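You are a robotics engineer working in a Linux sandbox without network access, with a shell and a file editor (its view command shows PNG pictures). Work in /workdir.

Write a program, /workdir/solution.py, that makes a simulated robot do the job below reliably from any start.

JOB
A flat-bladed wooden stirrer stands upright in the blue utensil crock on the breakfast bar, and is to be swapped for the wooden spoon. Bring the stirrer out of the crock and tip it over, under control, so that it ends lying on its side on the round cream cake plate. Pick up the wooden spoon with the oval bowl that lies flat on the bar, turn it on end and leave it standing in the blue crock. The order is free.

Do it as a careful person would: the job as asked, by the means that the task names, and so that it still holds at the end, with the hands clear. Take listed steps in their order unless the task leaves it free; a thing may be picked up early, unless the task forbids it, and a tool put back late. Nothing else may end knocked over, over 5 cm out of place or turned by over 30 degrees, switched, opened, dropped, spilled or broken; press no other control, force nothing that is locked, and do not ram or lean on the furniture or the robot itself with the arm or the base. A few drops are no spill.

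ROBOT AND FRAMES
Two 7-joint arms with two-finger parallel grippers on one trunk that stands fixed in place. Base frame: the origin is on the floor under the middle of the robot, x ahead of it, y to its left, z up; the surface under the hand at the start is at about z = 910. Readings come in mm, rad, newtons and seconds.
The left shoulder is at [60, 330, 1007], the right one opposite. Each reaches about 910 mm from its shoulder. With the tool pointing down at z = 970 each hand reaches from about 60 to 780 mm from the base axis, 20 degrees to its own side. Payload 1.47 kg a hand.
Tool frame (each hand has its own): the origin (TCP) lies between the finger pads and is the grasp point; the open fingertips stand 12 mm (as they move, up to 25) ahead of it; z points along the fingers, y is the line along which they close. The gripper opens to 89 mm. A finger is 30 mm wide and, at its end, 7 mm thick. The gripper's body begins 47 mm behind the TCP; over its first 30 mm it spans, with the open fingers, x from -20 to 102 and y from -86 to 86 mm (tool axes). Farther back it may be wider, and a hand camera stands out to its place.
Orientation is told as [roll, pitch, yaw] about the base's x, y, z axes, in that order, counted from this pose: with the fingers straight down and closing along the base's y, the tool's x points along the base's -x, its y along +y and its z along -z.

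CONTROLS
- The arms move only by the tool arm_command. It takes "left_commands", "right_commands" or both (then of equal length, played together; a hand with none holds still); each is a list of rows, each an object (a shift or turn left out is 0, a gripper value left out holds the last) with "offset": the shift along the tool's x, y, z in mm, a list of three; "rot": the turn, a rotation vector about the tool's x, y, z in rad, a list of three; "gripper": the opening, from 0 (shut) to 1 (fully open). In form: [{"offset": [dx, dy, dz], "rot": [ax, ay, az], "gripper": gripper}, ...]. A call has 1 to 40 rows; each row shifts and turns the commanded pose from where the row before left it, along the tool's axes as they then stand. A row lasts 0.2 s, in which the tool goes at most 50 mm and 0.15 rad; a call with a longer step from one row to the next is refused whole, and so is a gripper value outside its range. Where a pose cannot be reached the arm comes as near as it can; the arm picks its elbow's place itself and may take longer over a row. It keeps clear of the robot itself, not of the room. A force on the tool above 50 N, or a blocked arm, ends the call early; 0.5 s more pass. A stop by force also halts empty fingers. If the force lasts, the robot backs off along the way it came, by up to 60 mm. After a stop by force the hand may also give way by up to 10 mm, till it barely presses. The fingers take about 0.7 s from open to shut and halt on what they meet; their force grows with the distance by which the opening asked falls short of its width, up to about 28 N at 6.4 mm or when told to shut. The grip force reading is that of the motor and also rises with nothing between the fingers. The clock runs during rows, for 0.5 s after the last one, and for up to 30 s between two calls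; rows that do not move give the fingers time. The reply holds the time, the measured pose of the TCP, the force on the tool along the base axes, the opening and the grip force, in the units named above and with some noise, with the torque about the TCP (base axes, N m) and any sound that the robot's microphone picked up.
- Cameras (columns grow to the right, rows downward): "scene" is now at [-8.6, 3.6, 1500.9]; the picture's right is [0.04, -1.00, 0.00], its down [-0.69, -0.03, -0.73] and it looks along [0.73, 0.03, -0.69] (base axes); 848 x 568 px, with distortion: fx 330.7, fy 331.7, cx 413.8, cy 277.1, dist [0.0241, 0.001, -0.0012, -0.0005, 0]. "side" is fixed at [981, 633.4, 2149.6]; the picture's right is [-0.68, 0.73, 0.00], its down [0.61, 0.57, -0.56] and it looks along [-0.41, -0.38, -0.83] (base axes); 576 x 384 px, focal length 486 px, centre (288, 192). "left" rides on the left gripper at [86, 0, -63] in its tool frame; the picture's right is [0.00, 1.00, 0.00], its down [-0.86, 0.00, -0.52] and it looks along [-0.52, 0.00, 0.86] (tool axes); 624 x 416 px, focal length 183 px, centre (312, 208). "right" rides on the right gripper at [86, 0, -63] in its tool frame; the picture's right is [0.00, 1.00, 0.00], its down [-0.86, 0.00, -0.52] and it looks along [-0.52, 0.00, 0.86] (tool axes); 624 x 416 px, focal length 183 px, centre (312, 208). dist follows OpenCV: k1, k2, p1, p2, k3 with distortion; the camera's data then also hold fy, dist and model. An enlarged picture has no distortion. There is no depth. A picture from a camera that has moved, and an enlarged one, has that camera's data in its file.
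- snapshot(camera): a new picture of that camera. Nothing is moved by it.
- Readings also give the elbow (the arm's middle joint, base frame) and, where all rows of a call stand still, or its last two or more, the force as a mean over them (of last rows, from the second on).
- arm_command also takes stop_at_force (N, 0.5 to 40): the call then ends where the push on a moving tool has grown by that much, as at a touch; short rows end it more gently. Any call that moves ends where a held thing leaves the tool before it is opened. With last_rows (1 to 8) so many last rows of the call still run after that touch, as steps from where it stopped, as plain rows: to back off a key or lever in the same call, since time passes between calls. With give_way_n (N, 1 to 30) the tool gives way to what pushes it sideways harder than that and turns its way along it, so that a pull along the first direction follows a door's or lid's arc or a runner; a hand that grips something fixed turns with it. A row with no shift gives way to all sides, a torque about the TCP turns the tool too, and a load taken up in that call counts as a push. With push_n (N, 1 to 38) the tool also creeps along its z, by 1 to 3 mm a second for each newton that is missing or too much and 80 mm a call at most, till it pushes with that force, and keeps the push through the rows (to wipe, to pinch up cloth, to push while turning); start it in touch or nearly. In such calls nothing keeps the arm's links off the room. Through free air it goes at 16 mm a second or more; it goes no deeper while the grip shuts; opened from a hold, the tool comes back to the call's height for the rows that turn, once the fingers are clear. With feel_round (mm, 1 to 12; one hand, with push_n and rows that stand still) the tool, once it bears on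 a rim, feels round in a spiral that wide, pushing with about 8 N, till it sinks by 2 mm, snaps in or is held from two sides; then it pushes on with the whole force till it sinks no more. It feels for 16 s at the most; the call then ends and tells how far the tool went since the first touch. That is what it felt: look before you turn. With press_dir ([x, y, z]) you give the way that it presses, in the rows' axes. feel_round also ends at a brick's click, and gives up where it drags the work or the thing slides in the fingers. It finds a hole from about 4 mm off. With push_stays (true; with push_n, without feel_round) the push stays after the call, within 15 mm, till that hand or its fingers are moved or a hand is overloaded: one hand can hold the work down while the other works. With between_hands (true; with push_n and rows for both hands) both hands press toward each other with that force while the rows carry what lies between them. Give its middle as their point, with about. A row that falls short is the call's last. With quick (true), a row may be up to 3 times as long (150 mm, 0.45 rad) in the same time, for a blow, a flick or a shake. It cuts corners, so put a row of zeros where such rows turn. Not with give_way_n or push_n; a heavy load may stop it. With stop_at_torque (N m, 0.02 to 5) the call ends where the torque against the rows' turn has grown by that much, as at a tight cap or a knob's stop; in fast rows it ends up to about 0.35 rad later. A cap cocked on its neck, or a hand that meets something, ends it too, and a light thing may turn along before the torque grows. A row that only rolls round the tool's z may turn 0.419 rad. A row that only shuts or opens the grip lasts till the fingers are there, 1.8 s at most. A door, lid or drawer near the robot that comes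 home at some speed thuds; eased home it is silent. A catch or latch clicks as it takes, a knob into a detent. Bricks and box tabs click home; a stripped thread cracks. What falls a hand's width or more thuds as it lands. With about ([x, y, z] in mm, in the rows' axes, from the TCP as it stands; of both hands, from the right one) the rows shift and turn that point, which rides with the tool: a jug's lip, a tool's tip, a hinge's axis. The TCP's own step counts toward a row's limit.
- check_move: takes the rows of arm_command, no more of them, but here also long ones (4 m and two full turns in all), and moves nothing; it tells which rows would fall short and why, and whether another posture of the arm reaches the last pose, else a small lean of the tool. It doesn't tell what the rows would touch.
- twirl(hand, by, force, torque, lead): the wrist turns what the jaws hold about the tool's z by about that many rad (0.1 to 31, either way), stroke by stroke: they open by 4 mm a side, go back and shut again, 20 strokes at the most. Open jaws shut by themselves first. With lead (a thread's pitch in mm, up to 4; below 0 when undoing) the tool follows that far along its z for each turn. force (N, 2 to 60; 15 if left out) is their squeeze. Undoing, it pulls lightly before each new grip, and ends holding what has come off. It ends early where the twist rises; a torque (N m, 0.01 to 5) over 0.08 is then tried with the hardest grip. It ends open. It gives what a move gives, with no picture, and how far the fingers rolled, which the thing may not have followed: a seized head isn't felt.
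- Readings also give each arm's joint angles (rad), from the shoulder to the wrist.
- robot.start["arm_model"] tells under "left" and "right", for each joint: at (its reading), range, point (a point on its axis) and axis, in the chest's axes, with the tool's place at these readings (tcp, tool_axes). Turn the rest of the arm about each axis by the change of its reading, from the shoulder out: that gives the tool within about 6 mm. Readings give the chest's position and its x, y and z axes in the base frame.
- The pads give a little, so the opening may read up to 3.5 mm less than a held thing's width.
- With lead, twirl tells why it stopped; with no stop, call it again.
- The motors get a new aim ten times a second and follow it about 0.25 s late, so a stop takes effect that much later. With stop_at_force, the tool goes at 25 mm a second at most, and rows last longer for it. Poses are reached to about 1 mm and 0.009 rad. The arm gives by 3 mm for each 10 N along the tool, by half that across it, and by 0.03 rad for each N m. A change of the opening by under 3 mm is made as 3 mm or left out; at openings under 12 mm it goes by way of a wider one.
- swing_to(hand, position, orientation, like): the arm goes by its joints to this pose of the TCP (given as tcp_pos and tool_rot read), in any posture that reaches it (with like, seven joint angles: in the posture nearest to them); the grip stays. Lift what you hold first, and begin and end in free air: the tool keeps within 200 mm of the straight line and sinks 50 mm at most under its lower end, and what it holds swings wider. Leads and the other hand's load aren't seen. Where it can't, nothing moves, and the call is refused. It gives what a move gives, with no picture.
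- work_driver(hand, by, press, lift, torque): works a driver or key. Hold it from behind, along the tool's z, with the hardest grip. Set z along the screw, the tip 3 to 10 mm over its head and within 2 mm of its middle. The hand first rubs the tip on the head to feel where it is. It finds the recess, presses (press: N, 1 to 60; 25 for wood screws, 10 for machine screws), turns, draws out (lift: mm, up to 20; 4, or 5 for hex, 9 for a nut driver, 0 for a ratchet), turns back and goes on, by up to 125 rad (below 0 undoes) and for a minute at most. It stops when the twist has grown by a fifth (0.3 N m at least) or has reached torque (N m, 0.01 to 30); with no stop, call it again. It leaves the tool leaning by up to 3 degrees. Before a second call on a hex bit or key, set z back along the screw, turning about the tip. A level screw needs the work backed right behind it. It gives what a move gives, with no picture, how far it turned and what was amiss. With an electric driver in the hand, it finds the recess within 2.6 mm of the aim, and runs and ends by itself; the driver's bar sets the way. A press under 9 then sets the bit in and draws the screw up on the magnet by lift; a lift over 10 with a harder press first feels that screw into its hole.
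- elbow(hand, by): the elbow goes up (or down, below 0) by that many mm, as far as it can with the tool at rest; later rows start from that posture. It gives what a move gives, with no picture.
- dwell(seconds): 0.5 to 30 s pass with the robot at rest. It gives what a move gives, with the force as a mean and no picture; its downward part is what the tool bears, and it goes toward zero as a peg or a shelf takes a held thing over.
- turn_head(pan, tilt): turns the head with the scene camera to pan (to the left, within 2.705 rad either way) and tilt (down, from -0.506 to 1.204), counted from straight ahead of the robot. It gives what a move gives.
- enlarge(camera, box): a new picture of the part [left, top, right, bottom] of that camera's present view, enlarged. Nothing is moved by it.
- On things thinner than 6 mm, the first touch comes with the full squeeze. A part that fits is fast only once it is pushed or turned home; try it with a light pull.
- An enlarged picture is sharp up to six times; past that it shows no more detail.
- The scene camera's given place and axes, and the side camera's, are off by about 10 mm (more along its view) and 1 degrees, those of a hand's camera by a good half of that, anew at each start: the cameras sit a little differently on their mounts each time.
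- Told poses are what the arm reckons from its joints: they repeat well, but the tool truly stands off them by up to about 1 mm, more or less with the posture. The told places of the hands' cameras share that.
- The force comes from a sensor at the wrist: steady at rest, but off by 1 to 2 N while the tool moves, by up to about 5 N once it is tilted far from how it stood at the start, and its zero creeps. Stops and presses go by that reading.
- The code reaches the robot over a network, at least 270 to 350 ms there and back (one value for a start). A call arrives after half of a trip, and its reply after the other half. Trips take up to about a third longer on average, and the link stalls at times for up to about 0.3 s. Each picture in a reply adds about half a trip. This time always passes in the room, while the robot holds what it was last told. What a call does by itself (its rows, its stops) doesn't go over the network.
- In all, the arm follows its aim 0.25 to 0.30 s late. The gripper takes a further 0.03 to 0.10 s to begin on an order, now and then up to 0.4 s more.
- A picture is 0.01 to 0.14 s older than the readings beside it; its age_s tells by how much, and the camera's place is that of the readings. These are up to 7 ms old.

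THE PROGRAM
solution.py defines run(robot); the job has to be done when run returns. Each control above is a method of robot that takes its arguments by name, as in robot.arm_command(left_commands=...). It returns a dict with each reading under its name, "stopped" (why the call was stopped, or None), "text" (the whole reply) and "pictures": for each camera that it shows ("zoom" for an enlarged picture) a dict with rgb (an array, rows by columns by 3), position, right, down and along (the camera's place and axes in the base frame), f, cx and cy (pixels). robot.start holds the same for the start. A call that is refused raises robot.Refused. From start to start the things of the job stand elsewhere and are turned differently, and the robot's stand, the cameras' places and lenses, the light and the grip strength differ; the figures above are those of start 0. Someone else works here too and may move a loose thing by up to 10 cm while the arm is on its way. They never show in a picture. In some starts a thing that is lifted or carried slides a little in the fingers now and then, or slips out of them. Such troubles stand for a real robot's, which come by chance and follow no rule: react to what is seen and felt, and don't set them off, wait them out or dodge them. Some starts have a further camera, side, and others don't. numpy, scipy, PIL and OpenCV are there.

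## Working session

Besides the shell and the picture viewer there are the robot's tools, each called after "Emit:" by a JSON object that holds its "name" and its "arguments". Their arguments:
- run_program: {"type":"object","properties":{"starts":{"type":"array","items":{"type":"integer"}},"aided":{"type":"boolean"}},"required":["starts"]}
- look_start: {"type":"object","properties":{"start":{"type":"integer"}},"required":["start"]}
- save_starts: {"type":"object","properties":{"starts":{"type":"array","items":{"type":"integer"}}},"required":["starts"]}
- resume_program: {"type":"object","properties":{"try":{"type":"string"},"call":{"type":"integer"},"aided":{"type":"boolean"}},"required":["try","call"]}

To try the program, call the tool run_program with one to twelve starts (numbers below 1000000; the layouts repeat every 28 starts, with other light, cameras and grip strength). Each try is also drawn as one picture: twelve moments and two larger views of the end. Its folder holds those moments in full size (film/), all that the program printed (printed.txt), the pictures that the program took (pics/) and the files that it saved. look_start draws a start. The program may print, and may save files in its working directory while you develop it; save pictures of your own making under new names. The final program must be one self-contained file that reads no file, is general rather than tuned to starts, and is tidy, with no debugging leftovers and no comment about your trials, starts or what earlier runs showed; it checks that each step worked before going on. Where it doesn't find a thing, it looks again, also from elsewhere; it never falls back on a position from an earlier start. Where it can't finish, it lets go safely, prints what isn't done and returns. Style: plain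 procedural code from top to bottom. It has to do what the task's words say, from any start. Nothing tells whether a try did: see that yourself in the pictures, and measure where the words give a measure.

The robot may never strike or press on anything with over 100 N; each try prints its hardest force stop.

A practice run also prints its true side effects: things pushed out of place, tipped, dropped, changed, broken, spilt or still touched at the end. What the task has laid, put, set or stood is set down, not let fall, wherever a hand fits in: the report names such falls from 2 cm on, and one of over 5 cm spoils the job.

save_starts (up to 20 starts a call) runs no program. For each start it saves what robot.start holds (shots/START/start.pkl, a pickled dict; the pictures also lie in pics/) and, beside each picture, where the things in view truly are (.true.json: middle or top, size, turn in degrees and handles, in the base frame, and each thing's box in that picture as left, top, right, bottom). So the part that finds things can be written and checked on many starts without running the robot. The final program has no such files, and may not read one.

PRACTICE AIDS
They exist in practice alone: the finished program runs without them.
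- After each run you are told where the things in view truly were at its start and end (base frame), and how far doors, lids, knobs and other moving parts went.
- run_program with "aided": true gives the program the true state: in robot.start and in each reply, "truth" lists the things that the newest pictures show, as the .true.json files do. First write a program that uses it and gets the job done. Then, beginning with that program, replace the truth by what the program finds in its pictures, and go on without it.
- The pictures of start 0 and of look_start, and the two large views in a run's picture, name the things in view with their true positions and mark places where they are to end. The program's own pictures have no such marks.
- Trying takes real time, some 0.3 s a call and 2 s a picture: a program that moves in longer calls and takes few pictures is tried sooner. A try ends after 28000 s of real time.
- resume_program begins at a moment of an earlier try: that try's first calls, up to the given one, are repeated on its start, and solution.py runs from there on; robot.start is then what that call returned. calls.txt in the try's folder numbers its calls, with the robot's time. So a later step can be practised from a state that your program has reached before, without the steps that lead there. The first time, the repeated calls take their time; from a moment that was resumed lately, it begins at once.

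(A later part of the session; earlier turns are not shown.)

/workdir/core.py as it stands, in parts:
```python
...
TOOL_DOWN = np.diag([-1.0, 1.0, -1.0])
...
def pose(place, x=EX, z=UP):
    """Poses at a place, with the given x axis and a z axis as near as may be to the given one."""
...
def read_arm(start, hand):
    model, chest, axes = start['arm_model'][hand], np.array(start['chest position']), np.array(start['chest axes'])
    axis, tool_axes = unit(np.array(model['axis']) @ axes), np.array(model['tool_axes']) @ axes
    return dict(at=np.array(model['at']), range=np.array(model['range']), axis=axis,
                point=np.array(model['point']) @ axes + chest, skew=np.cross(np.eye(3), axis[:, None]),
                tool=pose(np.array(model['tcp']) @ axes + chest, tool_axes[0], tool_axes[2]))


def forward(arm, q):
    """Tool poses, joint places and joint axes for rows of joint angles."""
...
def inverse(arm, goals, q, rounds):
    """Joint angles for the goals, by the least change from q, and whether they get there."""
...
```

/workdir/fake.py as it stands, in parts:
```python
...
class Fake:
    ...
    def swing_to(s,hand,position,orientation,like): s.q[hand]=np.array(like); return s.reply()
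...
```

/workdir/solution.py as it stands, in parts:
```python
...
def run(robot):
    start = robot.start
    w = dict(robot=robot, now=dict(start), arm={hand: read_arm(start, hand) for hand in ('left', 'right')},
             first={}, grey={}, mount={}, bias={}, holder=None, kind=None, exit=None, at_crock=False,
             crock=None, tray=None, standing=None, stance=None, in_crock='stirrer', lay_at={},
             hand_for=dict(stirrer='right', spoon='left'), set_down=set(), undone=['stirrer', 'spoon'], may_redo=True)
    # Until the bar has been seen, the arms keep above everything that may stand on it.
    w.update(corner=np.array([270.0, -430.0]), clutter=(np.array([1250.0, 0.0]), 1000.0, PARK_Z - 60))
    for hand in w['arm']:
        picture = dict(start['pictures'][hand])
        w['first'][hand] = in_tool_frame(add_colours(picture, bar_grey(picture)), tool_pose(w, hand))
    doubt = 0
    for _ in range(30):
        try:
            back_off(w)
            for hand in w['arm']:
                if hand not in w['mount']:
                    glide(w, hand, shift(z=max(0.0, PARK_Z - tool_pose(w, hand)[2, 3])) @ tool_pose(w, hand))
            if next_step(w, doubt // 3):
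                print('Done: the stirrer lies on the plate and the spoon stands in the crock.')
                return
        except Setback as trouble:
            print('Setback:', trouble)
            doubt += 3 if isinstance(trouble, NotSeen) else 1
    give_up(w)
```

```bash
cd /workdir && cat src/a_head.py src/z_debug.py build.sh sm.sh; ls runs | tail -30
```

```text
"""Swap the wooden stirrer in the blue crock for the wooden spoon, and lay the stirrer on the cake plate.

Lengths are in mm. A pose is a 4 x 4 matrix. A utensil's own frame has its origin at the end of the
handle, x along the handle towards the head, y across the head and z through the head's face.
"""
import warnings
from contextlib import suppress

import cv2
import numpy as np
from scipy.spatial.transform import Rotation

BAR_Z = 910.0
CROCK_FLOOR, CROCK_TOP, CROCK_RADIUS = 918.0, 1070.0, 62.0
PLATE_TOP, PLATE_RADIUS = 929.0, 130.0
TRAY_RIM, TRAY_TOP, TRAY_RADIUS = 937.0, 1060.0, 151.0  # the tray of cruets and grinders
TRAY_FROM_CORNER = np.array([425.0, 215.0])             # from the bar's front right corner
CURTAIN_GAP, PILLAR_BACK = 70.0, 255.0                  # curtain beyond the bar's end, pillar behind its front edge
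REAR_LIMIT = -230.0                                     # the arms keep out of the unseen room behind the robot
LENGTH, HANDLE_RADIUS = 298.0, 5.5
GRIP_STANDING, GRIP_LYING = 200.0, 192.0                # from the end of the handle
FULL_OPENING, PARK_Z = 88.8, 1285.0
SWING_STEP = np.array([0.5, 0.5, 0.6, 0.5, 0.9, 0.8, 1.1])
FORBIDDEN = 100.0

# Half width and half thickness at each distance from the end of the handle.
SHAPE = {
    'stirrer': np.array([[0, 2, 2], [3, 5.5, 5.5], [222, 5.5, 5.5], [232, 12.3, 4], [240, 19.8, 3], [248, 26.3, 2.5],
                         [256, 28.7, 2], [293, 28.5, 2], [295.5, 23, 2], [297, 16, 2], [298, 6, 2]]),
    'spoon': np.array([[0, 2, 2], [3, 5.5, 5.5], [213, 5.5, 5.5], [220, 11.5, 5.5], [228, 17.5, 6], [236, 21, 7],
                       [244, 23, 8], [256, 23.8, 8], [268, 23.2, 8], [276, 21.5, 7], [284, 19, 6], [292, 14, 5],
                       [296, 9.5, 3], [298, 4, 2]]),
}

EX, EY, UP = np.eye(3)
TOOL_DOWN = np.diag([-1.0, 1.0, -1.0])
RANDOM = np.random.default_rng(1)


class Setback(Exception):
    """A step did not work out, and the scene has to be looked at afresh."""


class NoWay(Setback):
    """An arm has no clear way to where it is wanted."""


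class NotSeen(Setback):
    """A thing was not found, so the next look is taken from elsewhere."""


class Declined(Setback):
    """The robot refused a call, and nothing moved."""


# ---------------------------------------------------------------- geometry

def norm(v):
    return np.linalg.norm(v, axis=-1)


def unit(v):
    return v / (norm(v)[..., None] + 1e-9)


def xyz(x, y, z):
    return np.stack(np.broadcast_arrays(x, y, z), -1).astype(float)


def heading(azimuth, rise=0.0):
    """Unit vectors for directions in degrees."""
    a, r = np.radians(azimuth), np.radians(rise)
    return xyz(np.cos(a) * np.cos(r), np.sin(a) * np.cos(r), np.sin(r))


def azimuth_of(v):
    return np.degrees(np.arctan2(v[..., 1], v[..., 0]))


def pose(place, x=EX, z=UP):
    """Poses at a place, with the given x axis and a z axis as near as may be to the given one."""
    place, x, z = np.broadcast_arrays(place, unit(x), z)
    y = unit(np.cross(z, x))
    m = np.zeros(place.shape[:-1] + (4, 4))
    m[..., :3, :] = np.stack([x, y, np.cross(x, y), place], -1)
    m[..., 3, 3] = 1
    return m


def shift(x=0.0, y=0.0, z=0.0):
    return pose(xyz(x, y, z))


def roll(degrees):
    a = np.radians(degrees)
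    return pose(np.zeros(3), EX, xyz(0, -np.sin(a), np.cos(a)))


def pitch(degrees):
    return pose(np.zeros(3), heading(0, -degrees), heading(0, 90 - degrees))


def apply(poses, points):
    return points @ np.swapaxes(poses[..., :3, :3], -1, -2) + poses[..., None, :3, 3]


def between(a, b, share):
    """The poses that lie this share of the way from a to b."""
    turn = Rotation.from_matrix(np.swapaxes(a[..., :3, :3], -1, -2) @ b[..., :3, :3]).as_rotvec()
    m = a + (b - a) * share
    m[..., :3, :3] = a[..., :3, :3] @ Rotation.from_rotvec(turn * share).as_matrix()
    return m


def grid(*values):
    return [g.ravel().astype(float) for g in np.meshgrid(*values, indexing='ij')]


def evolve(score, crowd, rounds, size=100):
    """Differential evolution. Returns the fittest rows, best first, and the best score."""
    value = score(crowd)
    for _ in range(rounds):
        order = np.argsort(-value)[:size]
        crowd, value = crowd[order], value[order]
        lead, a, b = RANDOM.integers(0, size // 5, size), RANDOM.permutation(size), RANDOM.permutation(size)
        trial = crowd + RANDOM.uniform(0.3, 0.9, (size, 1)) * (crowd[lead] - crowd + crowd[a] - crowd[b])
        tried = score(trial)
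        better = tried > value
        crowd[better], value[better] = trial[better], tried[better]
    return crowd[np.argsort(-value)], value.max()


def scatter(middle, spread, count):
    return np.asarray(middle, float) + RANDOM.uniform(-1, 1, (count, len(spread))) * spread



import pickle as _pk, time as _tm
_run = run
def _wrap(name):
    f = globals()[name]
    def g(*a, **k):
        t = _tm.process_time()
        if name in ('take_standing','take_lying','lay_down','stand_in_crock','look_round'): print('>>', name, a[1:], k, a[0]['now']['time'])
        r = f(*a, **k)
        dt = round(_tm.process_time() - t, 1)
        if name == 'fit':
            print('   fit', a[1], a[2].__qualname__.split('.')[0], [p.get('id') for p in a[0]], np.round(r[0], 1), round(float(r[1]), 2), dt)
            _LOG.append(('fit', [p.get('id') for p in a[0]], a[1], a[2].__qualname__.split('.')[0], r))
        if name == 'look':
            r['id'] = len(_PICS); w = a[0]
            _PICS.append(dict({x: r[x] for x in r if x not in ('wood','blue','cream','dark','light')}, camera=a[1], zoom=len(a) > 2, now={x: y for x, y in w['now'].items() if x != 'pictures'}, state={x: w.get(x) for x in ('crock','plate','corner','standing','grip','kind','holder','clutter','in_crock','tray','stance')}, truth=list(_TRUTH.values())))
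            _PICS[-1]['position'] = r['position'].copy()
        if name == 'glide': print('   glide', a[1], np.round(tool_pose(a[0], a[1])[:3, 3], 1), 'goal', np.round(a[2][:3, 3], 1), r, a[0]['now'][a[1] + '_force'], a[0]['now'][a[1] + '_opening'], 't', a[0]['now']['time'])
        if name == 'travel': print('   travel', a[1], r, 'price', round(a[3][r], 2), np.round(joints(a[0], a[1]), 2), 'tcp', np.round(a[2][0, r, :3, 3]), 'z', np.round(a[2][0, r, :3, 2], 2), dt, 't', a[0]['now']['time'])
        if name == 'find_route': print('   route', None if r is None else len(r), dt)
        if name == 'find_lying': print('   lying', r)
        if name == 'close_on': print('   gripped', a[0]['grip'])
        return r
    globals()[name] = g
_LOG, _PICS, _TRUTH = [], [], {}
for _n in 'fit look glide travel find_route find_lying take_standing take_lying lay_down stand_in_crock look_round close_on'.split(): _wrap(_n)
class _Robot:
    def __init__(s, r):
        s.r = r; s.start = r.start; s.Refused = r.Refused; s.n = 0
        if not all(h in r.start.get('pictures', {}) for h in ('left', 'right')):
            s.start = dict(r.start, **r.dwell(seconds=0.5)); s.start['pictures'] = {h: r.snapshot(camera=h)['pictures'][h] for h in ('left', 'right')}
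    def __getattr__(s, n):
        def f(**k):
            out = getattr(s.r, n)(**k); s.n += 1
            for t in out.get('truth') or []:
                old = _TRUTH.get(t['name']); _TRUTH[t['name']] = t
                if 'centre' in t and (old is None or 'centre' not in old or norm(np.subtract(old['centre'], t['centre'])) > 1.5): print('      TRUE', s.n, t['name'], t['centre'], t.get('yaw'), t.get('tilt'), t.get('foot_top_z'))
            if n == 'swing_to' and abs(np.subtract(out[k['hand'] + '_joint angles'], k['like'])).max() > 0.2: print('   POSTURE', s.n, np.array(k['like']), out[k['hand'] + '_joint angles'])
            if 'leant' in out['text']: print('   LEANT', s.n, [l for l in out['text'].split('\n') if 'leant' in l])
            if out.get('stopped') or 'sound' in out['text'].lower() or 'thud' in out['text']: print('   NOTE', s.n, out.get('stopped'), [l for l in out['text'].split('\n') if 'sound' in l.lower() or 'thud' in l])
            return out
        return f
def run(robot):
    np.set_printoptions(suppress=True, precision=2, linewidth=200)
    try: _run(_Robot(robot))
    finally:
        _pk.dump((_LOG, _PICS), open('log.pkl', 'wb'))
        print('\n' * 3000)
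#!/bin/sh
cd /workdir; cat src/a_head.py src/b_vision.py src/c_motion.py src/d_find.py src/e_task.py > core.py
if [ "$1" = final ]; then cp core.py solution.py; else cat core.py src/z_debug.py > solution.py; fi
python -m py_compile solution.py; wc -l solution.py
#!/bin/sh
for d in $(ls -d runs/$1_start* | sort -V); do echo "== $d"; grep -E 'Setback|Done|Not done|>> (take|lay|stand)' $d/printed.txt | cut -c1-110 | sed 's/array.*)) / /; s/{}//; s/>> //' | tr '\n' '|'; echo; grep -E 'TRUE.*spoon' $d/printed.txt | tail -2 | tr '\n' '|'; echo; done
014_start21
014_start22
015_start0
015_start14
015_start16
015_start2
015_start21
015_start23
015_start24
015_start25
015_start26
015_start27
015_start5
015_start9
016_start25
017_start0
018_start2
019_start0
020_start1033
020_start10754
020_start11807
020_start12957
020_start2072
020_start3137
020_start4102
020_start5230
020_start6316
020_start7417
020_start8549
020_start9682
```

```bash
cd /workdir && cp solution.py solution_020.py && ./build.sh && sed -i 's/for _ in range(30):/for _ in range(3):/' solution.py && grep -n "for _ in range(3):" solution.py; head -40 runs/020_start6316/calls.txt | cut -c1-400
```

```text
1090 solution.py
1002:    for _ in range(3):
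1029:    for _ in range(3):
1 1.0 s arm_command
2 2.4 s arm_command
3 5.1 s swing_to
4 6.5 s swing_to
5 8.0 s swing_to
6 9.4 s swing_to
7 10.8 s swing_to
8 12.3 s swing_to
9 12.6 s snapshot
10 16.0 s swing_to
11 17.6 s swing_to
12 19.2 s swing_to
13 19.5 s snapshot
14 21.4 s turn_head
15 21.7 s snapshot
16 22.2 s snapshot
17 22.7 s snapshot
18 24.3 s enlarge
19 26.0 s enlarge
20 28.1 s arm_command
21 34.7 s swing_to
22 36.2 s swing_to
23 37.8 s swing_to
24 41.0 s swing_to
25 44.4 s swing_to
26 45.9 s swing_to
27 48.2 s swing_to
28 49.9 s swing_to
29 51.4 s swing_to
30 53.0 s swing_to
31 55.0 s arm_command
32 56.3 s turn_head
33 56.7 s snapshot
34 57.2 s snapshot
35 57.7 s snapshot
36 59.2 s enlarge
37 60.7 s enlarge
38 62.7 s arm_command
39 67.3 s swing_to
40 69.2 s swing_to
```

```bash
cd /workdir && cat src/d_find.py; grep -h POSTURE runs/01[4-9]*/printed.txt | head -50
```

```text
# ---------------------------------------------------------------- finding the things

def look(w, camera, box=None):
    """A picture, or an enlarged part of one, with what is known of the camera's error put right."""
    try:
        if box is None:
            picture = dict(w['robot'].snapshot(camera=camera)['pictures'][camera])
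        else:
            picture = dict(w['robot'].enlarge(camera=camera, box=box)['pictures']['zoom'])
    except w['robot'].Refused as refusal:
        raise NotSeen(f'the {camera} camera gave no picture: {refusal}')
    picture['position'] = picture['position'] + w['bias'].get(camera, 0)
    if camera in w['mount']:
        picture['position'] += tool_pose(w, camera)[:3, :3] @ w['mount'][camera]
    grey = bar_grey(picture)
    usual = w['grey'].setdefault(camera, grey)
    return add_colours(picture, usual * np.clip(grey.mean() / usual.mean(), 0.6, 1.2))


def look_closer(w, camera, picture, point, reach):
    """An enlarged picture of what lies within reach of a point, from the camera that took this picture."""
    middle, size = project(picture, point), np.array(picture['rgb'].shape[1::-1])
    half = max(20, reach * picture['f'] / ((point - picture['position']) @ picture['along']))
    box = np.r_[np.clip(middle - half, 0, size - 20), np.clip(middle + half, 20, size)]
    return look(w, camera, box.astype(int).tolist())


def in_tool_frame(picture, tool):
    axes = {name: picture[name] @ tool[:3, :3] for name in ('right', 'down', 'along')}
    return dict(picture, position=(picture['position'] - tool[:3, 3]) @ tool[:3, :3], **axes)


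def find_mount(w, hand):
    """How far a hand's camera sits off its told place, from where it sees the open fingers."""
    pictures = [w['first'][hand], in_tool_frame(look(w, hand), tool_pose(w, hand))]
    error, quality = fit(pictures, 'dark', finger_outline, scatter([0, 0, 0], [22, 18, 22], 3000))
    return error if quality > 0.15 else np.zeros(3)


def find_crock(pictures, near, span):
    place, quality = fit(pictures, 'blue', crock_outline, scatter(near, [span, span], 300 + 4 * span))
    if quality < 0.12:
        raise NotSeen('the crock was not found')
    return place


def find_plate(pictures, near, span):
    rows = scatter([*near, PLATE_RADIUS], [span, span, 7], 500 + 8 * span)
    row, quality = fit(pictures, 'cream', disc_outline(PLATE_TOP - 1), rows)
    if quality < 0.15:
        raise NotSeen('the plate was not found')
    return row[:2]


def find_tray(w, pictures):
    """The tray of cruets has to be kept clear of, and it marks the end of the bar."""
    rows = scatter([750, -250, TRAY_RADIUS], [250, 250, 4], 6000)
    row, quality = fit(pictures, 'dark', disc_outline(TRAY_RIM), rows)
    if quality < 0.16:
        raise NotSeen('the tray of cruets was not found')
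    w.update(tray=row[:2], corner=row[:2] - TRAY_FROM_CORNER, clutter=(row[:2], TRAY_RADIUS + 5, TRAY_TOP))


def find_standing(w, pictures):
    """The pose of the utensil that may stand in the crock, or None."""
    if w['in_crock'] is None:
        return None
    rows = scatter([0, 50, 0, 0, 90], [200, 8, 46, 26, 110], 5000)
    if w['stance'] is not None:
        rows = np.r_[rows, scatter(w['stance'], [8, 2, 6, 6, 12], 300)]
    outline = utensil_outline(w['in_crock'], lambda stances: standing_pose(w['crock'], stances), 155)
    stance, quality = fit(pictures, 'wood', outline, rows, (4.0, 2.0, 1.0), 25)
    if quality < 0.27:
        return None
    w['stance'] = stance
    return standing_pose(w['crock'], stance)


def refit_lying(picture, kind, row, span):
    return fit([picture], 'wood', utensil_outline(kind, lying_pose), scatter(row, span, 2000), (5.0, 2.0, 1.0), 22)


def blot_out(picture, middles, radii):
    """Wipe these balls from a picture's wood map."""
    for middle, radius in zip(middles, radii):
        size = (radius + 10) * picture['f'] / max(100, (middle - picture['position']) @ picture['along'])
        pixel = np.clip(project(picture, middle), -999, 9999).astype(int)
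        cv2.circle(picture['wood'], pixel.tolist(), int(size), 0, -1)


def search_bar(w, picture):
    """The best guess at a utensil that lies anywhere on the bar, as a row for lying_pose, and its quality."""
    heads = scatter([*(w['corner'] + [310, 620]), BAR_Z + 14], [360, 670, 10], 200000)
    wood = sample(cv2.GaussianBlur(picture['wood'], (0, 0), 2), project(picture, heads.reshape(400, -1, 3)))
    odds = (np.nan_to_num(wood).ravel() ** 4 + 1e-5) * np.where((heads[:, :2] > w['corner']).all(1), 1, 0.05)
    heads, facing = heads[RANDOM.choice(len(heads), 12000, p=odds / odds.sum())], RANDOM.uniform(-200, 200, 12000)
    rows = np.c_[heads - 110 * heading(facing), facing, 0 * facing]
    return fit([picture], 'wood', utensil_outline('spoon', lying_pose), rows[(rows[:, :2] > w['corner'] + 20).all(1)])


def judge_lying(w, camera, picture, row):
    """From an enlarged picture: how much more this is like the spoon than the stirrer, and its row; None if neither."""
    close = look_closer(w, camera, picture, row[:3], 230)
    fits = {kind: refit_lying(close, kind, row, [35, 35, 25, 8, 3]) for kind in SHAPE}
    row, quality = max(fits.values(), key=lambda found: found[1])
    if quality < 0.33:
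        return None
    sight = row[:3] - picture['position']
    height = PLATE_TOP + 4 if norm(row[:2] - w['plate']) < PLATE_RADIUS else BAR_Z + 6
    row = np.r_[row[:3] + sight * (height - row[2]) / sight[2], row[3], 0]
    likeness = {kind: fits[kind][1] + 0.12 * (norm(row[:2] - w['lay_at'].get(kind, np.inf)) < 120) for kind in SHAPE}
    return likeness['spoon'] - likeness['stirrer'] + 0.04, row


def find_lying(w, camera, picture):
    """The utensils that lie in view, by kind, as rows for lying_pose."""
    picture, found = dict(picture, wood=picture['wood'].copy()), []
    kinds = [kind for kind in SHAPE if w['standing'] is None or kind != w['in_crock']]
    blot_out(picture, xyz(*w['tray'], [BAR_Z + 40, BAR_Z + 80]), [95, 95])
    if w['standing'] is not None:
        blot_out(picture, *utensil_balls(w['standing']))
    for _ in range(len(kinds) + 1):
        row, quality = search_bar(w, picture)
        blot_out(picture, *utensil_balls(lying_pose(row)))
        verdict = judge_lying(w, camera, picture, row) if quality > 0.2 else None
        if verdict is not None:
            found.append(verdict)
        if len(found) == len(kinds):
            break
    found.sort(key=lambda verdict: verdict[0])
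    if len(found) < len(kinds):
        kinds = ['spoon' if likeness > 0 else 'stirrer' for likeness, _ in found]
    lying = {kind: row for kind, (_, row) in zip(kinds, found)}
    w['lay_at'].update({kind: row[:2] for kind, row in lying.items()})
    return lying


def survey(w, camera):
    """With both hands parked, find the crock, the plate and what stands in the crock. Returns what lies about."""
    w['bias'] = {}
    pictures = {name: look(w, name) for name in ('scene', 'left', 'right')}
    rough = find_crock([pictures['scene']], [600, 50], 500)
    crock = find_crock([pictures['left'], pictures['right']], rough, 80)
    for name, picture in pictures.items():
        place, quality = fit([picture], 'blue', crock_outline, scatter(crock, [80, 80], 600))
        if quality > 0.15:
            w['bias'][name] = np.r_[crock - place, 0]
            picture['position'] = picture['position'] + w['bias'][name]
    plate = find_plate([pictures['right']], find_plate([pictures['scene']], [550, -150], 450), 50)
    if w['tray'] is None:
        find_tray(w, [pictures['scene'], pictures['right']])
    w.update(crock=crock, plate=plate)
    close = look_closer(w, 'scene', pictures['scene'], xyz(*crock, CROCK_TOP + 50), 260)
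    w['standing'] = find_standing(w, [close, pictures['left'], pictures['right']])
    return find_lying(w, camera, pictures[camera])


def measure_load(w, hand, span=(45, 2.5, 0, 25, 40)):
    """See from its head how the utensil sits in the fingers. One view tells its pitch or its depth, but not both."""
    picture = in_tool_frame(look(w, hand), tool_pose(w, hand))
    rows = scatter(w['grip'] * [1, 0, 1, 1, 1], span, 4000)
    rows = np.r_[rows, scatter(w['grip'], np.minimum(span, 3), 200)]
    row, quality = fit([picture], 'wood', utensil_outline(w['kind'], held_pose, 215), rows, (8.0, 3.0, 1.2), 25)
    if quality > 0.3:
        w['grip'] = row
```

Emit:
{"name": "run_program", "arguments": {"starts": [6316], "aided": true}}

```text
start 6316: the program ran to its end; ended at 195 s after 113 calls; force stops 0; side effects: none; picture: runs/021_start6316/film.png
truly, at the start (base frame, mm): wooden spatula middle [752.0, 128.0, 1068.0], turned -52.0 degrees; cake plate middle [465.0, -345.0, 919.0], turned 180.0 degrees; wooden spoon middle [485.0, 304.0, 918.0], turned 162.0 degrees; honey pot middle [647.0, -264.0, 975.0], turned 180.0 degrees; oil cruet middle [716.0, -178.0, 985.0], turned 180.0 degrees
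truly, at the end (base frame, mm): wooden spatula middle [465.0, -345.0, 933.0], turned 70.0 degrees; cake plate middle [465.0, -345.0, 919.0], turned 180.0 degrees; wooden spoon middle [682.0, 190.0, 1068.0], turned 157.0 degrees; honey pot middle [647.0, -264.0, 975.0], turned 180.0 degrees
truly, parts that move: frother button slides from 0 (shut) to 2 (open) mm: -0 at the start, -0 to -0 on the way, -0 at the end
```

```bash
cd /workdir && grep -v '^$' runs/021_start6316/printed.txt | grep -v '   fit' | cut -c1-220 | head -60; sed -n 20,28p runs/021_start6316/calls.txt; ls runs/020_start6316
```

```text
      TRUE 1 wooden spatula [752.0, 128.0, 1068.0] -52.0 91 [917.0, 1219.0]
      TRUE 1 cake plate [465.0, -345.0, 919.0] 180.0 0 [910.0, 929.0]
      TRUE 1 wooden spoon [485.0, 304.0, 918.0] 162.0 0 [910.0, 926.0]
      TRUE 1 honey pot [647.0, -264.0, 975.0] 180.0 0 [915.0, 1035.0]
      TRUE 1 oil cruet [716.0, -178.0, 985.0] 180.0 0 [915.0, 1054.0]
   glide left [ 268.4  175.2 1313.4] goal [ 268.4  175.  1313.4] False [0.1, 0.0, -0.1] 88.9 t 1.0
   glide right [ 364.  -142.6 1285. ] goal [ 364.6 -142.3 1285. ] False [-0.2, 0.2, -0.3] 88.9 t 2.4
>> look_round (0,) {} 2.4
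   route 6 1.0
   travel right 0 price 0.0 [-0.66 -0.8   0.12  2.09  0.92  1.5  -0.98] tcp [ 400. -290. 1285.] z [ 0.6   0.5  -0.63] 1.1 t 12.1
   route 3 1.1
   travel left 0 price 0.0 [-0.04 -0.74 -0.32  2.04  0.54  1.33 -0.87] tcp [ 400.  370. 1285.] z [ 0.6  -0.5  -0.63] 1.3 t 19.0
   lying {'spoon': array([475.92, 305.88, 916.  , 159.3 ,   0.  ])}
>> take_standing ('right',) {} 19.0
   route 6 1.5
      TRUE 21 pepper grinder [725.0, -241.0, 979.0] 180.0 0 [915.0, 1044.0]
      TRUE 21 oil pourer [773.0, -350.0, 980.0] 136.0 0 [915.0, 1045.0]
      TRUE 21 cruet tray [750.0, -265.0, 923.0] 180.0 0 [910.0, 937.0]
      TRUE 21 salt grinder [806.0, -222.0, 979.0] 180.0 0 [915.0, 1044.0]
      TRUE 22 vinegar cruet [839.0, -281.0, 985.0] 180.0 0 [915.0, 1054.0]
      TRUE 23 utensil crock [727.0, 169.0, 990.0] 82.0 0 [910.0, 1070.0]
   POSTURE 26 [ 0.23  0.41  0.34  2.07 -0.14 -0.87  0.08] [0.632, 0.4, -0.159, 2.056, -0.208, -0.899, 0.321]
   travel right 66 price 0.0 [ 0.63  0.4  -0.16  2.06 -0.21 -0.9   0.32] tcp [ 636.   37. 1117.] z [ 0.8  0.6 -0. ] 4.6 t 41.0
   glide right [ 706.7   86.1 1116.7] goal [ 706.3   86.6 1116.7] False [-1.4, -2.5, -0.4] 60.1 t 47.7
   glide right [ 747.2  116.7 1116.4] goal [ 747.3  116.7 1116.9] False [-1.0, -2.5, -0.7] 60.1 t 53.3
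   gripped [198.69  -0.6   12.17  -0.08   0.28]
      TRUE 38 wooden spatula [725.0, 169.0, 1260.0] 22.0 89 [1112.0, 1409.0]
   glide right [ 716.4  162.8 1310.3] goal [ 715.6  163.1 1310.4] False [-0.7, -2.6, -1.1] 10.4 t 61.6
>> lay_down ('right',) {'on_plate': True} 61.6
   route 3 1.7
      TRUE 40 wooden spatula [688.0, 82.0, 1282.0] 87.0 67 [1143.0, 1421.0]
      TRUE 41 wooden spatula [568.0, -155.0, 1181.0] 67.0 26 [1113.0, 1250.0]
      TRUE 42 wooden spatula [470.0, -346.0, 1056.0] 70.0 10 [1043.0, 1070.0]
      TRUE 42 frother jug [853.0, -535.0, 1034.0] 160.0 0 [954.0, 1114.0]
      TRUE 42 frother button [874.0, -477.0, 935.0] None None None
   travel right 21 price 0.0 [ 0.18 -0.2  -0.09  1.98 -0.04  1.34 -1.12] tcp [ 487. -299. 1068.] z [ 0.03 -0.02 -1.  ] 5.0 t 73.0
      TRUE 45 wooden spatula [464.0, -346.0, 973.0] 70.0 8 [957.0, 989.0]
      TRUE 45 milk frother base [856.0, -526.0, 932.0] 160.0 0 [910.0, 954.0]
   glide right [ 480.7 -298.8  982.9] goal [ 480.6 -298.3  982.6] False [-0.5, 0.5, -0.4] 10.4 t 79.3
      TRUE 48 wooden spatula [464.0, -344.0, 950.0] 70.0 8 [932.0, 968.0]
   glide right [ 480.8 -296.9  959.1] goal [ 481.6 -297.4  959.6] False [0.1, -0.4, -0.6] 10.4 t 82.3
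      TRUE 49 wooden spatula [465.0, -345.0, 939.0] 70.0 8 [921.0, 956.0]
   NOTE 49 stopped in row 13 (right hand): the force on the tool changed by as much as was asked; the commanded pose now lies on the row's line, as far along as the tool got []
   glide right [ 481.4 -297.5  947.3] goal [ 481.6 -297.4  935.6] True [0.0, -0.4, 0.0] 10.4 t 85.8
      TRUE 50 wooden spatula [465.0, -345.0, 933.0] 70.0 9 [920.0, 945.0]
   glide right [ 475.2 -291.9 1031.7] goal [ 475.8 -291.5 1032. ] False [0.0, -0.2, -0.2] 38.5 t 93.4
>> look_round (0,) {} 93.4
   route 2 0.0
   travel right 0 price 0.0 [ 0.03 -0.82 -0.16  2.14  0.52  1.19 -0.69] tcp [ 400. -290. 1285.] z [ 0.6   0.5  -0.63] 0.2 t 97.1
   lying {'stirrer': array([ 458.54, -346.26,  933.  ,   73.56,    0.  ]), 'spoon': array([476.43, 305.86, 916.  , 159.27,   0.  ])}
>> take_lying ('left', 'spoon', array([476.43, 305.86, 916.  , 159.27,   0.  ])) {} 99.3
   route 4 0.0
   travel left 22 price 0.0 [-0.7  -0.43  0.59  2.13  0.24  1.39  2.58] tcp [ 436.  321. 1055.] z [ 0.  0. -1.] 2.8 t 118.5
   glide left [442.4 316.1 984.2] goal [442.2 316.2 983.7] False [0.0, -0.1, 0.3] 43.9 t 123.1
   glide left [441.4 317.1 952.5] goal [441.7 316.7 951.9] False [-0.2, -0.2, 0.1] 43.9 t 126.1
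   NOTE 75 stopped in row 16 (left hand): the force on the tool changed by as much as was asked; the commanded pose now lies on the row's line, as far along as the tool got []
   glide left [441.8 317.3 935.3] goal [441.5 316.7 927.9] True [0.1, 0.0, 0.6] 28.1 t 131.4
   NOTE 77 stopped in row 3 (left hand): the force on the tool changed by as much as was asked; the commanded pose now lies on the row's line, as far along as the tool got []
   glide left [441.8 317.4 935.5] goal [441.5 316.7 927.9] True [-0.6, 0.0, 0.6] 16.1 t 134.1
   gripped [191.97  -0.27  13.97   0.6    4.46]
20 27.3 s arm_command
21 33.3 s swing_to
22 34.8 s swing_to
23 36.3 s swing_to
24 37.8 s swing_to
25 39.3 s swing_to
26 41.0 s swing_to
27 41.2 s snapshot
28 41.8 s snapshot
calls.txt
film
film.png
pics
printed.txt
solution.py
```

```bash
cd /workdir && cat > solution.py <<'E'
def run(robot):
    s = robot.start
    print(s['text'][:1500])
    print({k: v for k, v in s.items() if k not in ('text', 'pictures', 'arm_model')})
E
sed -n 40,120p runs/020_start6316/calls.txt | tr '\n' '|'
```

```text
40 69.2 s swing_to|41 71.8 s swing_to|42 74.8 s swing_to|43 76.4 s swing_to|44 78.0 s swing_to|45 79.6 s swing_to|46 81.2 s swing_to|47 82.8 s swing_to|48 84.2 s arm_command|49 85.6 s turn_head|50 85.9 s snapshot|51 86.4 s snapshot|52 86.9 s snapshot|53 88.2 s enlarge|54 89.9 s enlarge|55 92.0 s arm_command|56 97.0 s swing_to|57 98.8 s swing_to|58 101.4 s swing_to|59 103.2 s swing_to|60 105.0 s swing_to|61 107.4 s swing_to|62 109.0 s swing_to|63 111.0 s arm_command|64 113.2 s swing_to|65 114.7 s turn_head|66 115.0 s snapshot|67 115.5 s snapshot|68 116.0 s snapshot|69 117.3 s enlarge|70 118.6 s enlarge|71 120.6 s arm_command|72 124.6 s swing_to|73 126.5 s swing_to|74 129.4 s swing_to|75 132.5 s swing_to|76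 133.9 s swing_to|77 136.1 s swing_to|78 138.4 s swing_to|79 139.9 s swing_to|80 141.3 s swing_to|81 142.8 s arm_command|82 144.1 s turn_head|83 144.4 s snapshot|84 144.9 s snapshot|85 145.4 s snapshot|86 146.7 s enlarge|87 148.1 s enlarge|88 150.0 s arm_command|89 155.7 s swing_to|90 157.5 s swing_to|91 160.9 s swing_to|92 163.4 s swing_to|93 165.3 s swing_to|94 167.0 s swing_to|95 168.7 s swing_to|96 169.9 s arm_command|97 171.2 s turn_head|98 171.5 s snapshot|99 172.0 s snapshot|100 172.5 s snapshot|101 173.9 s enlarge|102 175.3 s enlarge|103 177.7 s arm_command|104 182.6 s swing_to|105 184.4 s swing_to|106 187.6 s swing_to|107 190.9 s swing_to|108 192.3 s swing_to|109 193.8 s swing_to|110 195.4 s swing_to|111 197.7 s swing_to|112 199.2 s swing_to|113 201.5 s arm_command|114 203.8 s swing_to|115 205.4 s turn_head|116 205.7 s snapshot|117 206.2 s snapshot|118 206.7 s snapshot|119 208.0 s enlarge|120 209.6 s enlarge|
```

Emit:
{"name": "resume_program", "arguments": {"try": "020_start6316", "call": 22}}

```text
start 6316: the program ran to its end; ended at 36 s after 0 calls; force stops 0; side effects: none; picture: runs/022_start6316/film.png
truly, at the start (base frame, mm): wooden spatula middle [752.0, 128.0, 1068.0], turned -52.0 degrees; cake plate middle [465.0, -345.0, 919.0], turned 180.0 degrees; wooden spoon middle [485.0, 304.0, 918.0], turned 162.0 degrees; honey pot middle [647.0, -264.0, 975.0], turned 180.0 degrees; oil cruet middle [716.0, -178.0, 985.0], turned 180.0 degrees
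truly, at the end (base frame, mm): wooden spatula middle [752.0, 128.0, 1068.0], turned -52.0 degrees; cake plate middle [465.0, -345.0, 919.0], turned 180.0 degrees; wooden spoon middle [485.0, 304.0, 918.0], turned 162.0 degrees; oil cruet middle [716.0, -178.0, 985.0], turned 180.0 degrees; honey pot middle [647.0, -264.0, 975.0], turned 180.0 degrees; pepper grinder middle [725.0, -241.0, 979.0], turned 180.0 degrees; salt grinder middle [806.0, -222.0, 979.0], turned 180.0 degrees; cruet tray middle [750.0, -265.0, 923.0], turned 180.0 degrees; oil pourer middle [773.0, -350.0, 980.0], turned 136.0 degrees; vinegar cruet middle [839.0, -281.0, 985.0], turned 180.0 degrees; utensil crock middle [727.0, 169.0, 990.0], turned 82.0 degrees
time: 36.2
left_tcp_pos: [399.7, 370.4, 1284.8]
left_tool_rot: [0.201, 0.871, 2.705]
left_force: [-0.5, -1.3, -1.2]
left_wrist_torque: [0.05, -0.19, 0.12]
left_opening: 88.9
left_grasp_force: 0.0
left_joint angles: [-0.044, -0.737, -0.318, 2.044, 0.538, 1.326, -0.867]
left_elbow: [-99.9, 339.0, 1257.9]
right_tcp_pos: [597.8, -120.9, 1174.9]
right_tool_rot: [0.19, 0.906, -2.487]
right_force: [-0.6, -0.8, -1.2]
right_wrist_torque: [0.13, -0.19, 0.06]
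right_opening: 60.1
right_grasp_force: 0.2
right_joint angles: [-0.017, -0.239, 0.367, 2.122, 0.339, 0.337, -0.445]
right_elbow: [38.1, -311.0, 1303.1]
chest position: [0.1, 0.0, 1007.0]
chest axes: [[1.0, 0.0001, -0.0001], [-0.0001, 1.0, 0.0], [0.0001, 0.0, 1.0]]
head pan, tilt: [0.0, 0.799]
{'stopped': None, 'time': 36.2, 'left_tcp_pos': [399.7, 370.4, 1284.8], 'left_tool_rot': [0.201, 0.871, 2.705], 'left_force': [-0.5, -1.3, -1.2], 'left_wrist_torque': [0.05, -0.19, 0.12], 'left_opening': 88.9, 'left_grasp_force': 0.0, 'left_joint angles': [-0.044, -0.737, -0.318, 2.044, 0.538, 1.326, -0.867], 'left_elbow': [-99.9, 339.0, 1257.9], 'right_tcp_pos': [597.8, -120.9, 1174.9], 'right_tool_rot': [0.19, 0.906, -2.487], 'right_force': [-0.6, -0.8, -1.2], 'right_wrist_torque': [0.13, -0.19, 0.06], 'right_opening': 60.1, 'right_grasp_force': 0.2, 'right_joint angles': [-0.017, -0.239, 0.367, 2.122, 0.339, 0.337, -0.445], 'right_elbow': [38.1, -311.0, 1303.1], 'chest position': [0.1, 0.0, 1007.0], 'chest axes': [[1.0, 0.0001, -0.0001], [-0.0001, 1.0, 0.0], [0.0001, 0.0, 1.0]], 'head pan, tilt': [0.0, 0.799]}
```

Emit:
{"name": "resume_program", "arguments": {"try": "020_start6316", "call": 23}}

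```text
start 6316: the program ran to its end; ended at 38 s after 0 calls; force stops 0; side effects: none; picture: runs/023_start6316/film.png
truly, at the start (base frame, mm): wooden spatula middle [752.0, 128.0, 1068.0], turned -52.0 degrees; cake plate middle [465.0, -345.0, 919.0], turned 180.0 degrees; wooden spoon middle [485.0, 304.0, 918.0], turned 162.0 degrees; honey pot middle [647.0, -264.0, 975.0], turned 180.0 degrees; oil cruet middle [716.0, -178.0, 985.0], turned 180.0 degrees
truly, at the end (base frame, mm): wooden spatula middle [752.0, 128.0, 1068.0], turned -52.0 degrees; cake plate middle [465.0, -345.0, 919.0], turned 180.0 degrees; wooden spoon middle [485.0, 304.0, 918.0], turned 162.0 degrees; oil cruet middle [716.0, -178.0, 985.0], turned 180.0 degrees; utensil crock middle [727.0, 169.0, 990.0], turned 82.0 degrees; pepper grinder middle [725.0, -241.0, 979.0], turned 180.0 degrees; honey pot middle [647.0, -264.0, 975.0], turned 180.0 degrees; salt grinder middle [806.0, -222.0, 979.0], turned 180.0 degrees; cruet tray middle [750.0, -265.0, 923.0], turned 180.0 degrees; oil pourer middle [773.0, -350.0, 980.0], turned 136.0 degrees; vinegar cruet middle [839.0, -281.0, 985.0], turned 180.0 degrees
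time: 37.8
left_tcp_pos: [399.6, 370.5, 1284.8]
left_tool_rot: [0.201, 0.871, 2.705]
left_force: [-0.7, -1.4, -1.3]
left_wrist_torque: [0.06, -0.21, 0.14]
left_opening: 88.9
left_grasp_force: 0.0
left_joint angles: [-0.044, -0.737, -0.318, 2.044, 0.538, 1.326, -0.867]
left_elbow: [-100.9, 339.0, 1257.9]
right_tcp_pos: [616.6, -25.2, 1150.1]
right_tool_rot: [0.31, 1.122, -2.297]
right_force: [-1.2, -1.5, -0.5]
right_wrist_torque: [0.12, -0.14, 0.11]
right_opening: 60.1
right_grasp_force: 0.2
right_joint angles: [0.058, -0.016, 0.492, 2.143, 0.298, -0.138, -0.415]
right_elbow: [100.1, -303.0, 1301.1]
chest position: [0.1, 0.0, 1007.0]
chest axes: [[1.0, 0.0001, 0.0], [-0.0001, 1.0, -0.0001], [0.0, 0.0001, 1.0]]
head pan, tilt: [0.0, 0.799]
{'stopped': None, 'time': 37.8, 'left_tcp_pos': [399.6, 370.5, 1284.8], 'left_tool_rot': [0.201, 0.871, 2.705], 'left_force': [-0.7, -1.4, -1.3], 'left_wrist_torque': [0.06, -0.21, 0.14], 'left_opening': 88.9, 'left_grasp_force': 0.0, 'left_joint angles': [-0.044, -0.737, -0.318, 2.044, 0.538, 1.326, -0.867], 'left_elbow': [-100.9, 339.0, 1257.9], 'right_tcp_pos': [616.6, -25.2, 1150.1], 'right_tool_rot': [0.31, 1.122, -2.297], 'right_force': [-1.2, -1.5, -0.5], 'right_wrist_torque': [0.12, -0.14, 0.11], 'right_opening': 60.1, 'right_grasp_force': 0.2, 'right_joint angles': [0.058, -0.016, 0.492, 2.143, 0.298, -0.138, -0.415], 'right_elbow': [100.1, -303.0, 1301.1], 'chest position': [0.1, 0.0, 1007.0], 'chest axes': [[1.0, 0.0001, 0.0], [-0.0001, 1.0, -0.0001], [0.0, 0.0001, 1.0]], 'head pan, tilt': [0.0, 0.799]}
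```

Emit:
{"name": "resume_program", "arguments": {"try": "020_start6316", "call": 24}}

```text
start 6316: the program ran to its end; ended at 42 s after 0 calls; force stops 0; side effects: none; picture: runs/024_start6316/film.png
truly, at the start (base frame, mm): wooden spatula middle [752.0, 128.0, 1068.0], turned -52.0 degrees; cake plate middle [465.0, -345.0, 919.0], turned 180.0 degrees; wooden spoon middle [485.0, 304.0, 918.0], turned 162.0 degrees; honey pot middle [647.0, -264.0, 975.0], turned 180.0 degrees; oil cruet middle [716.0, -178.0, 985.0], turned 180.0 degrees
truly, at the end (base frame, mm): wooden spatula middle [752.0, 128.0, 1068.0], turned -52.0 degrees; cake plate middle [465.0, -345.0, 919.0], turned 180.0 degrees; wooden spoon middle [485.0, 304.0, 918.0], turned 162.0 degrees; utensil crock middle [727.0, 169.0, 990.0], turned 82.0 degrees; oil cruet middle [716.0, -178.0, 985.0], turned 180.0 degrees; pepper grinder middle [725.0, -241.0, 979.0], turned 180.0 degrees; honey pot middle [647.0, -264.0, 975.0], turned 180.0 degrees; salt grinder middle [806.0, -222.0, 979.0], turned 180.0 degrees; cruet tray middle [750.0, -265.0, 923.0], turned 180.0 degrees; vinegar cruet middle [839.0, -281.0, 985.0], turned 180.0 degrees; oil pourer middle [773.0, -350.0, 980.0], turned 136.0 degrees
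time: 41.5
left_tcp_pos: [399.6, 370.3, 1284.9]
left_tool_rot: [0.201, 0.871, 2.705]
left_force: [-0.7, -1.2, -1.4]
left_wrist_torque: [0.03, -0.22, 0.12]
left_opening: 88.9
left_grasp_force: 0.0
left_joint angles: [-0.044, -0.737, -0.318, 2.044, 0.538, 1.326, -0.867]
left_elbow: [-99.9, 339.0, 1257.9]
right_tcp_pos: [636.4, 36.4, 1116.7]
right_tool_rot: [-1.554, 1.44, 2.237]
right_force: [-1.1, -2.5, -0.6]
right_wrist_torque: [0.05, -0.09, 0.18]
right_opening: 60.1
right_grasp_force: 0.2
right_joint angles: [1.429, 1.072, -1.51, 1.963, -0.339, -1.126, 1.442]
right_elbow: [148.1, -81.0, 1145.1]
chest position: [-0.0, -0.1, 1007.0]
chest axes: [[1.0, 0.0, 0.0], [0.0, 1.0, 0.0], [0.0, 0.0, 1.0]]
head pan, tilt: [0.0, 0.799]
{'stopped': None, 'time': 41.5, 'left_tcp_pos': [399.6, 370.3, 1284.9], 'left_tool_rot': [0.201, 0.871, 2.705], 'left_force': [-0.7, -1.2, -1.4], 'left_wrist_torque': [0.03, -0.22, 0.12], 'left_opening': 88.9, 'left_grasp_force': 0.0, 'left_joint angles': [-0.044, -0.737, -0.318, 2.044, 0.538, 1.326, -0.867], 'left_elbow': [-99.9, 339.0, 1257.9], 'right_tcp_pos': [636.4, 36.4, 1116.7], 'right_tool_rot': [-1.554, 1.44, 2.237], 'right_force': [-1.1, -2.5, -0.6], 'right_wrist_torque': [0.05, -0.09, 0.18], 'right_opening': 60.1, 'right_grasp_force': 0.2, 'right_joint angles': [1.429, 1.072, -1.51, 1.963, -0.339, -1.126, 1.442], 'right_elbow': [148.1, -81.0, 1145.1], 'chest position': [-0.0, -0.1, 1007.0], 'chest axes': [[1.0, 0.0, 0.0], [0.0, 1.0, 0.0], [0.0, 0.0, 1.0]], 'head pan, tilt': [0.0, 0.799]}
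```

```bash
cd /workdir && cp core.py solution.py && cat >> solution.py <<'E'

def run(robot):
    np.set_printoptions(suppress=True, precision=2, linewidth=200)
    s = robot.start
    arm = read_arm(s, 'right')
    print(arm['range'].T)
    q0 = np.array(s['right_joint angles'])
    p0, r0 = s['right_tcp_pos'], s['right_tool_rot']
    ax = Rotation.from_euler('xyz', [-1.554, 1.44, 2.237]).as_matrix() @ TOOL_DOWN
    goal = pose(np.array([636.4, 36.4, 1116.7]), ax[:, 0], ax[:, 2])
    for t in (0.9, 0.6, 0.3, 0.0, -0.3):
        seed = np.array([0.5 - t * 0.8, 0.4, t, 2.06, -0.15, -0.9, 0.3 - 0.6 * t])
        q, ok = inverse(arm, goal[None], seed[None], 40)
        q = q[0]
        try:
            r = robot.swing_to(hand='right', position=[636.4, 36.4, 1116.7], orientation=[-1.554, 1.44, 2.237], like=q.tolist())
            print('like', q, ok, 'got', np.array(r['right_joint angles']), r['right_elbow'], 'model elbow', forward(arm, q[None])[1][0, 3])
            print([l for l in r['text'].split('\n') if not l.startswith(('left_', 'right_', 'chest', 'head'))])
            r = robot.swing_to(hand='right', position=p0, orientation=r0, like=q0.tolist())
            print('back', q0, np.array(r['right_joint angles']))
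        except robot.Refused as e:
            print('like', q, e)
E
```

```text
(no output)
```

Emit:
{"name": "resume_program", "arguments": {"try": "020_start6316", "call": 23}}

```text
start 6316: the program ran to its end; ended at 73 s after 10 calls; force stops 0; side effects: none; picture: runs/025_start6316/film.png
truly, at the start (base frame, mm): wooden spatula middle [752.0, 128.0, 1068.0], turned -52.0 degrees; cake plate middle [465.0, -345.0, 919.0], turned 180.0 degrees; wooden spoon middle [485.0, 304.0, 918.0], turned 162.0 degrees; honey pot middle [647.0, -264.0, 975.0], turned 180.0 degrees; oil cruet middle [716.0, -178.0, 985.0], turned 180.0 degrees
truly, at the end (base frame, mm): wooden spatula middle [752.0, 128.0, 1068.0], turned -52.0 degrees; cake plate middle [465.0, -345.0, 919.0], turned 180.0 degrees; wooden spoon middle [485.0, 304.0, 918.0], turned 162.0 degrees; oil cruet middle [716.0, -178.0, 985.0], turned 180.0 degrees; utensil crock middle [727.0, 169.0, 990.0], turned 82.0 degrees; pepper grinder middle [725.0, -241.0, 979.0], turned 180.0 degrees; honey pot middle [647.0, -264.0, 975.0], turned 180.0 degrees; salt grinder middle [806.0, -222.0, 979.0], turned 180.0 degrees; cruet tray middle [750.0, -265.0, 923.0], turned 180.0 degrees; oil pourer middle [773.0, -350.0, 980.0], turned 136.0 degrees; vinegar cruet middle [839.0, -281.0, 985.0], turned 180.0 degrees
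[[-3.05 -2.02 -3.05 -0.05 -3.05 -1.66 -3.05]
 [ 3.05  2.06  3.05  3.16  3.05  3.11  3.05]]
like [-0.17  0.53  0.86  2.07 -0.03 -0.86 -0.25] [ True] got [ 1.43  1.07 -1.51  1.97 -0.34 -1.13  1.44] [147.9, -81.0, 1144.1] model elbow [ 242.9  -320.47 1241.78]
['time: 41.3']
back [ 0.06 -0.02  0.49  2.14  0.3  -0.14 -0.41] [ 0.3  -0.02  0.24  2.15  0.19 -0.14 -0.32]
like [ 0.03  0.45  0.59  2.07 -0.1  -0.86 -0.05] [ True] got [ 1.43  1.07 -1.51  1.97 -0.34 -1.13  1.44] [148.1, -81.8, 1144.9] model elbow [ 226.52 -295.97 1251.49]
['time: 48.2']
back [ 0.06 -0.02  0.49  2.14  0.3  -0.14 -0.41] [ 0.36 -0.02  0.16  2.15  0.09 -0.14 -0.22]
like [ 0.26  0.41  0.29  2.06 -0.15 -0.88  0.11] [ True] got [ 1.43  1.07 -1.51  1.97 -0.34 -1.13  1.44] [148.1, -80.9, 1144.0] model elbow [ 213.05 -273.49 1256.08]
['time: 55.0']
back [ 0.06 -0.02  0.49  2.14  0.3  -0.14 -0.41] [ 0.29 -0.02  0.21  2.15  0.02 -0.14 -0.16]
like [ 0.51  0.4  -0.01  2.06 -0.2  -0.89  0.26] [ True] got [ 1.44  1.07 -1.51  1.97 -0.34 -1.12  1.44] [147.1, -81.0, 1144.1] model elbow [ 201.45 -252.23 1257.2 ]
['time: 62.1']
back [ 0.06 -0.02  0.49  2.14  0.3  -0.14 -0.41] [ 0.3  -0.02  0.21  2.15  0.1  -0.14 -0.23]
like [ 0.75  0.41 -0.31  2.05 -0.24 -0.91  0.4 ] [ True] got [ 1.43  1.07 -1.51  1.96 -0.34 -1.13  1.45] [147.9, -81.2, 1143.9] model elbow [ 190.48 -230.21 1255.34]
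['time: 68.7']
back [ 0.06 -0.02  0.49  2.14  0.3  -0.14 -0.41] [ 0.43 -0.02  0.08  2.15  0.06 -0.13 -0.2 ]
```

```bash
cd /workdir && cp core.py solution.py && cat >> solution.py <<'E'

def run(robot):
    np.set_printoptions(suppress=True, precision=2, linewidth=200)
    s = robot.start
    arm = read_arm(s, 'right')
    ax = Rotation.from_euler('xyz', [-1.554, 1.44, 2.237]).as_matrix() @ TOOL_DOWN
    goal = pose(np.array([636.4, 36.4, 1116.7]), ax[:, 0], ax[:, 2])
    for t in (-1.2, -0.9, -0.6, -0.3, 0.0, 0.3, 0.6, 0.9, 0.3, 0.0):
        seed = np.array([0.5 - t * 0.8, 0.4, t, 2.06, -0.15, -0.9, 0.3 - 0.6 * t])
        q, ok = inverse(arm, goal[None], seed[None], 40)
        q = q[0]
        try:
            r = robot.swing_to(hand='right', position=[636.4, 36.4, 1116.7], orientation=[-1.554, 1.44, 2.237], like=q.tolist())
            print('like', q, ok, 'got', np.array(r['right_joint angles']), r['right_elbow'], 'model elbow', forward(arm, q[None])[1][0, 3], r['time'])
        except robot.Refused as e:
            print('like', q, e)
    for by in (100, 100):
        r = robot.elbow(hand='right', by=by)
        print('elbow', np.array(r['right_joint angles']), r['right_elbow'], r['time'], r['stopped'], r['text'][:200])
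    for t in (-0.3, 0.0, 0.3, 0.6, 0.9, 0.3, 0.0):
        seed = np.array([0.5 - t * 0.8, 0.4, t, 2.06, -0.15, -0.9, 0.3 - 0.6 * t])
        q, ok = inverse(arm, goal[None], seed[None], 40)
        q = q[0]
        try:
            r = robot.swing_to(hand='right', position=[636.4, 36.4, 1116.7], orientation=[-1.554, 1.44, 2.237], like=q.tolist())
            print('like', q, ok, 'got', np.array(r['right_joint angles']), r['right_elbow'], 'model elbow', forward(arm, q[None])[1][0, 3], r['time'])
        except robot.Refused as e:
            print('like', q, e)
E
```

```text
(no output)
```

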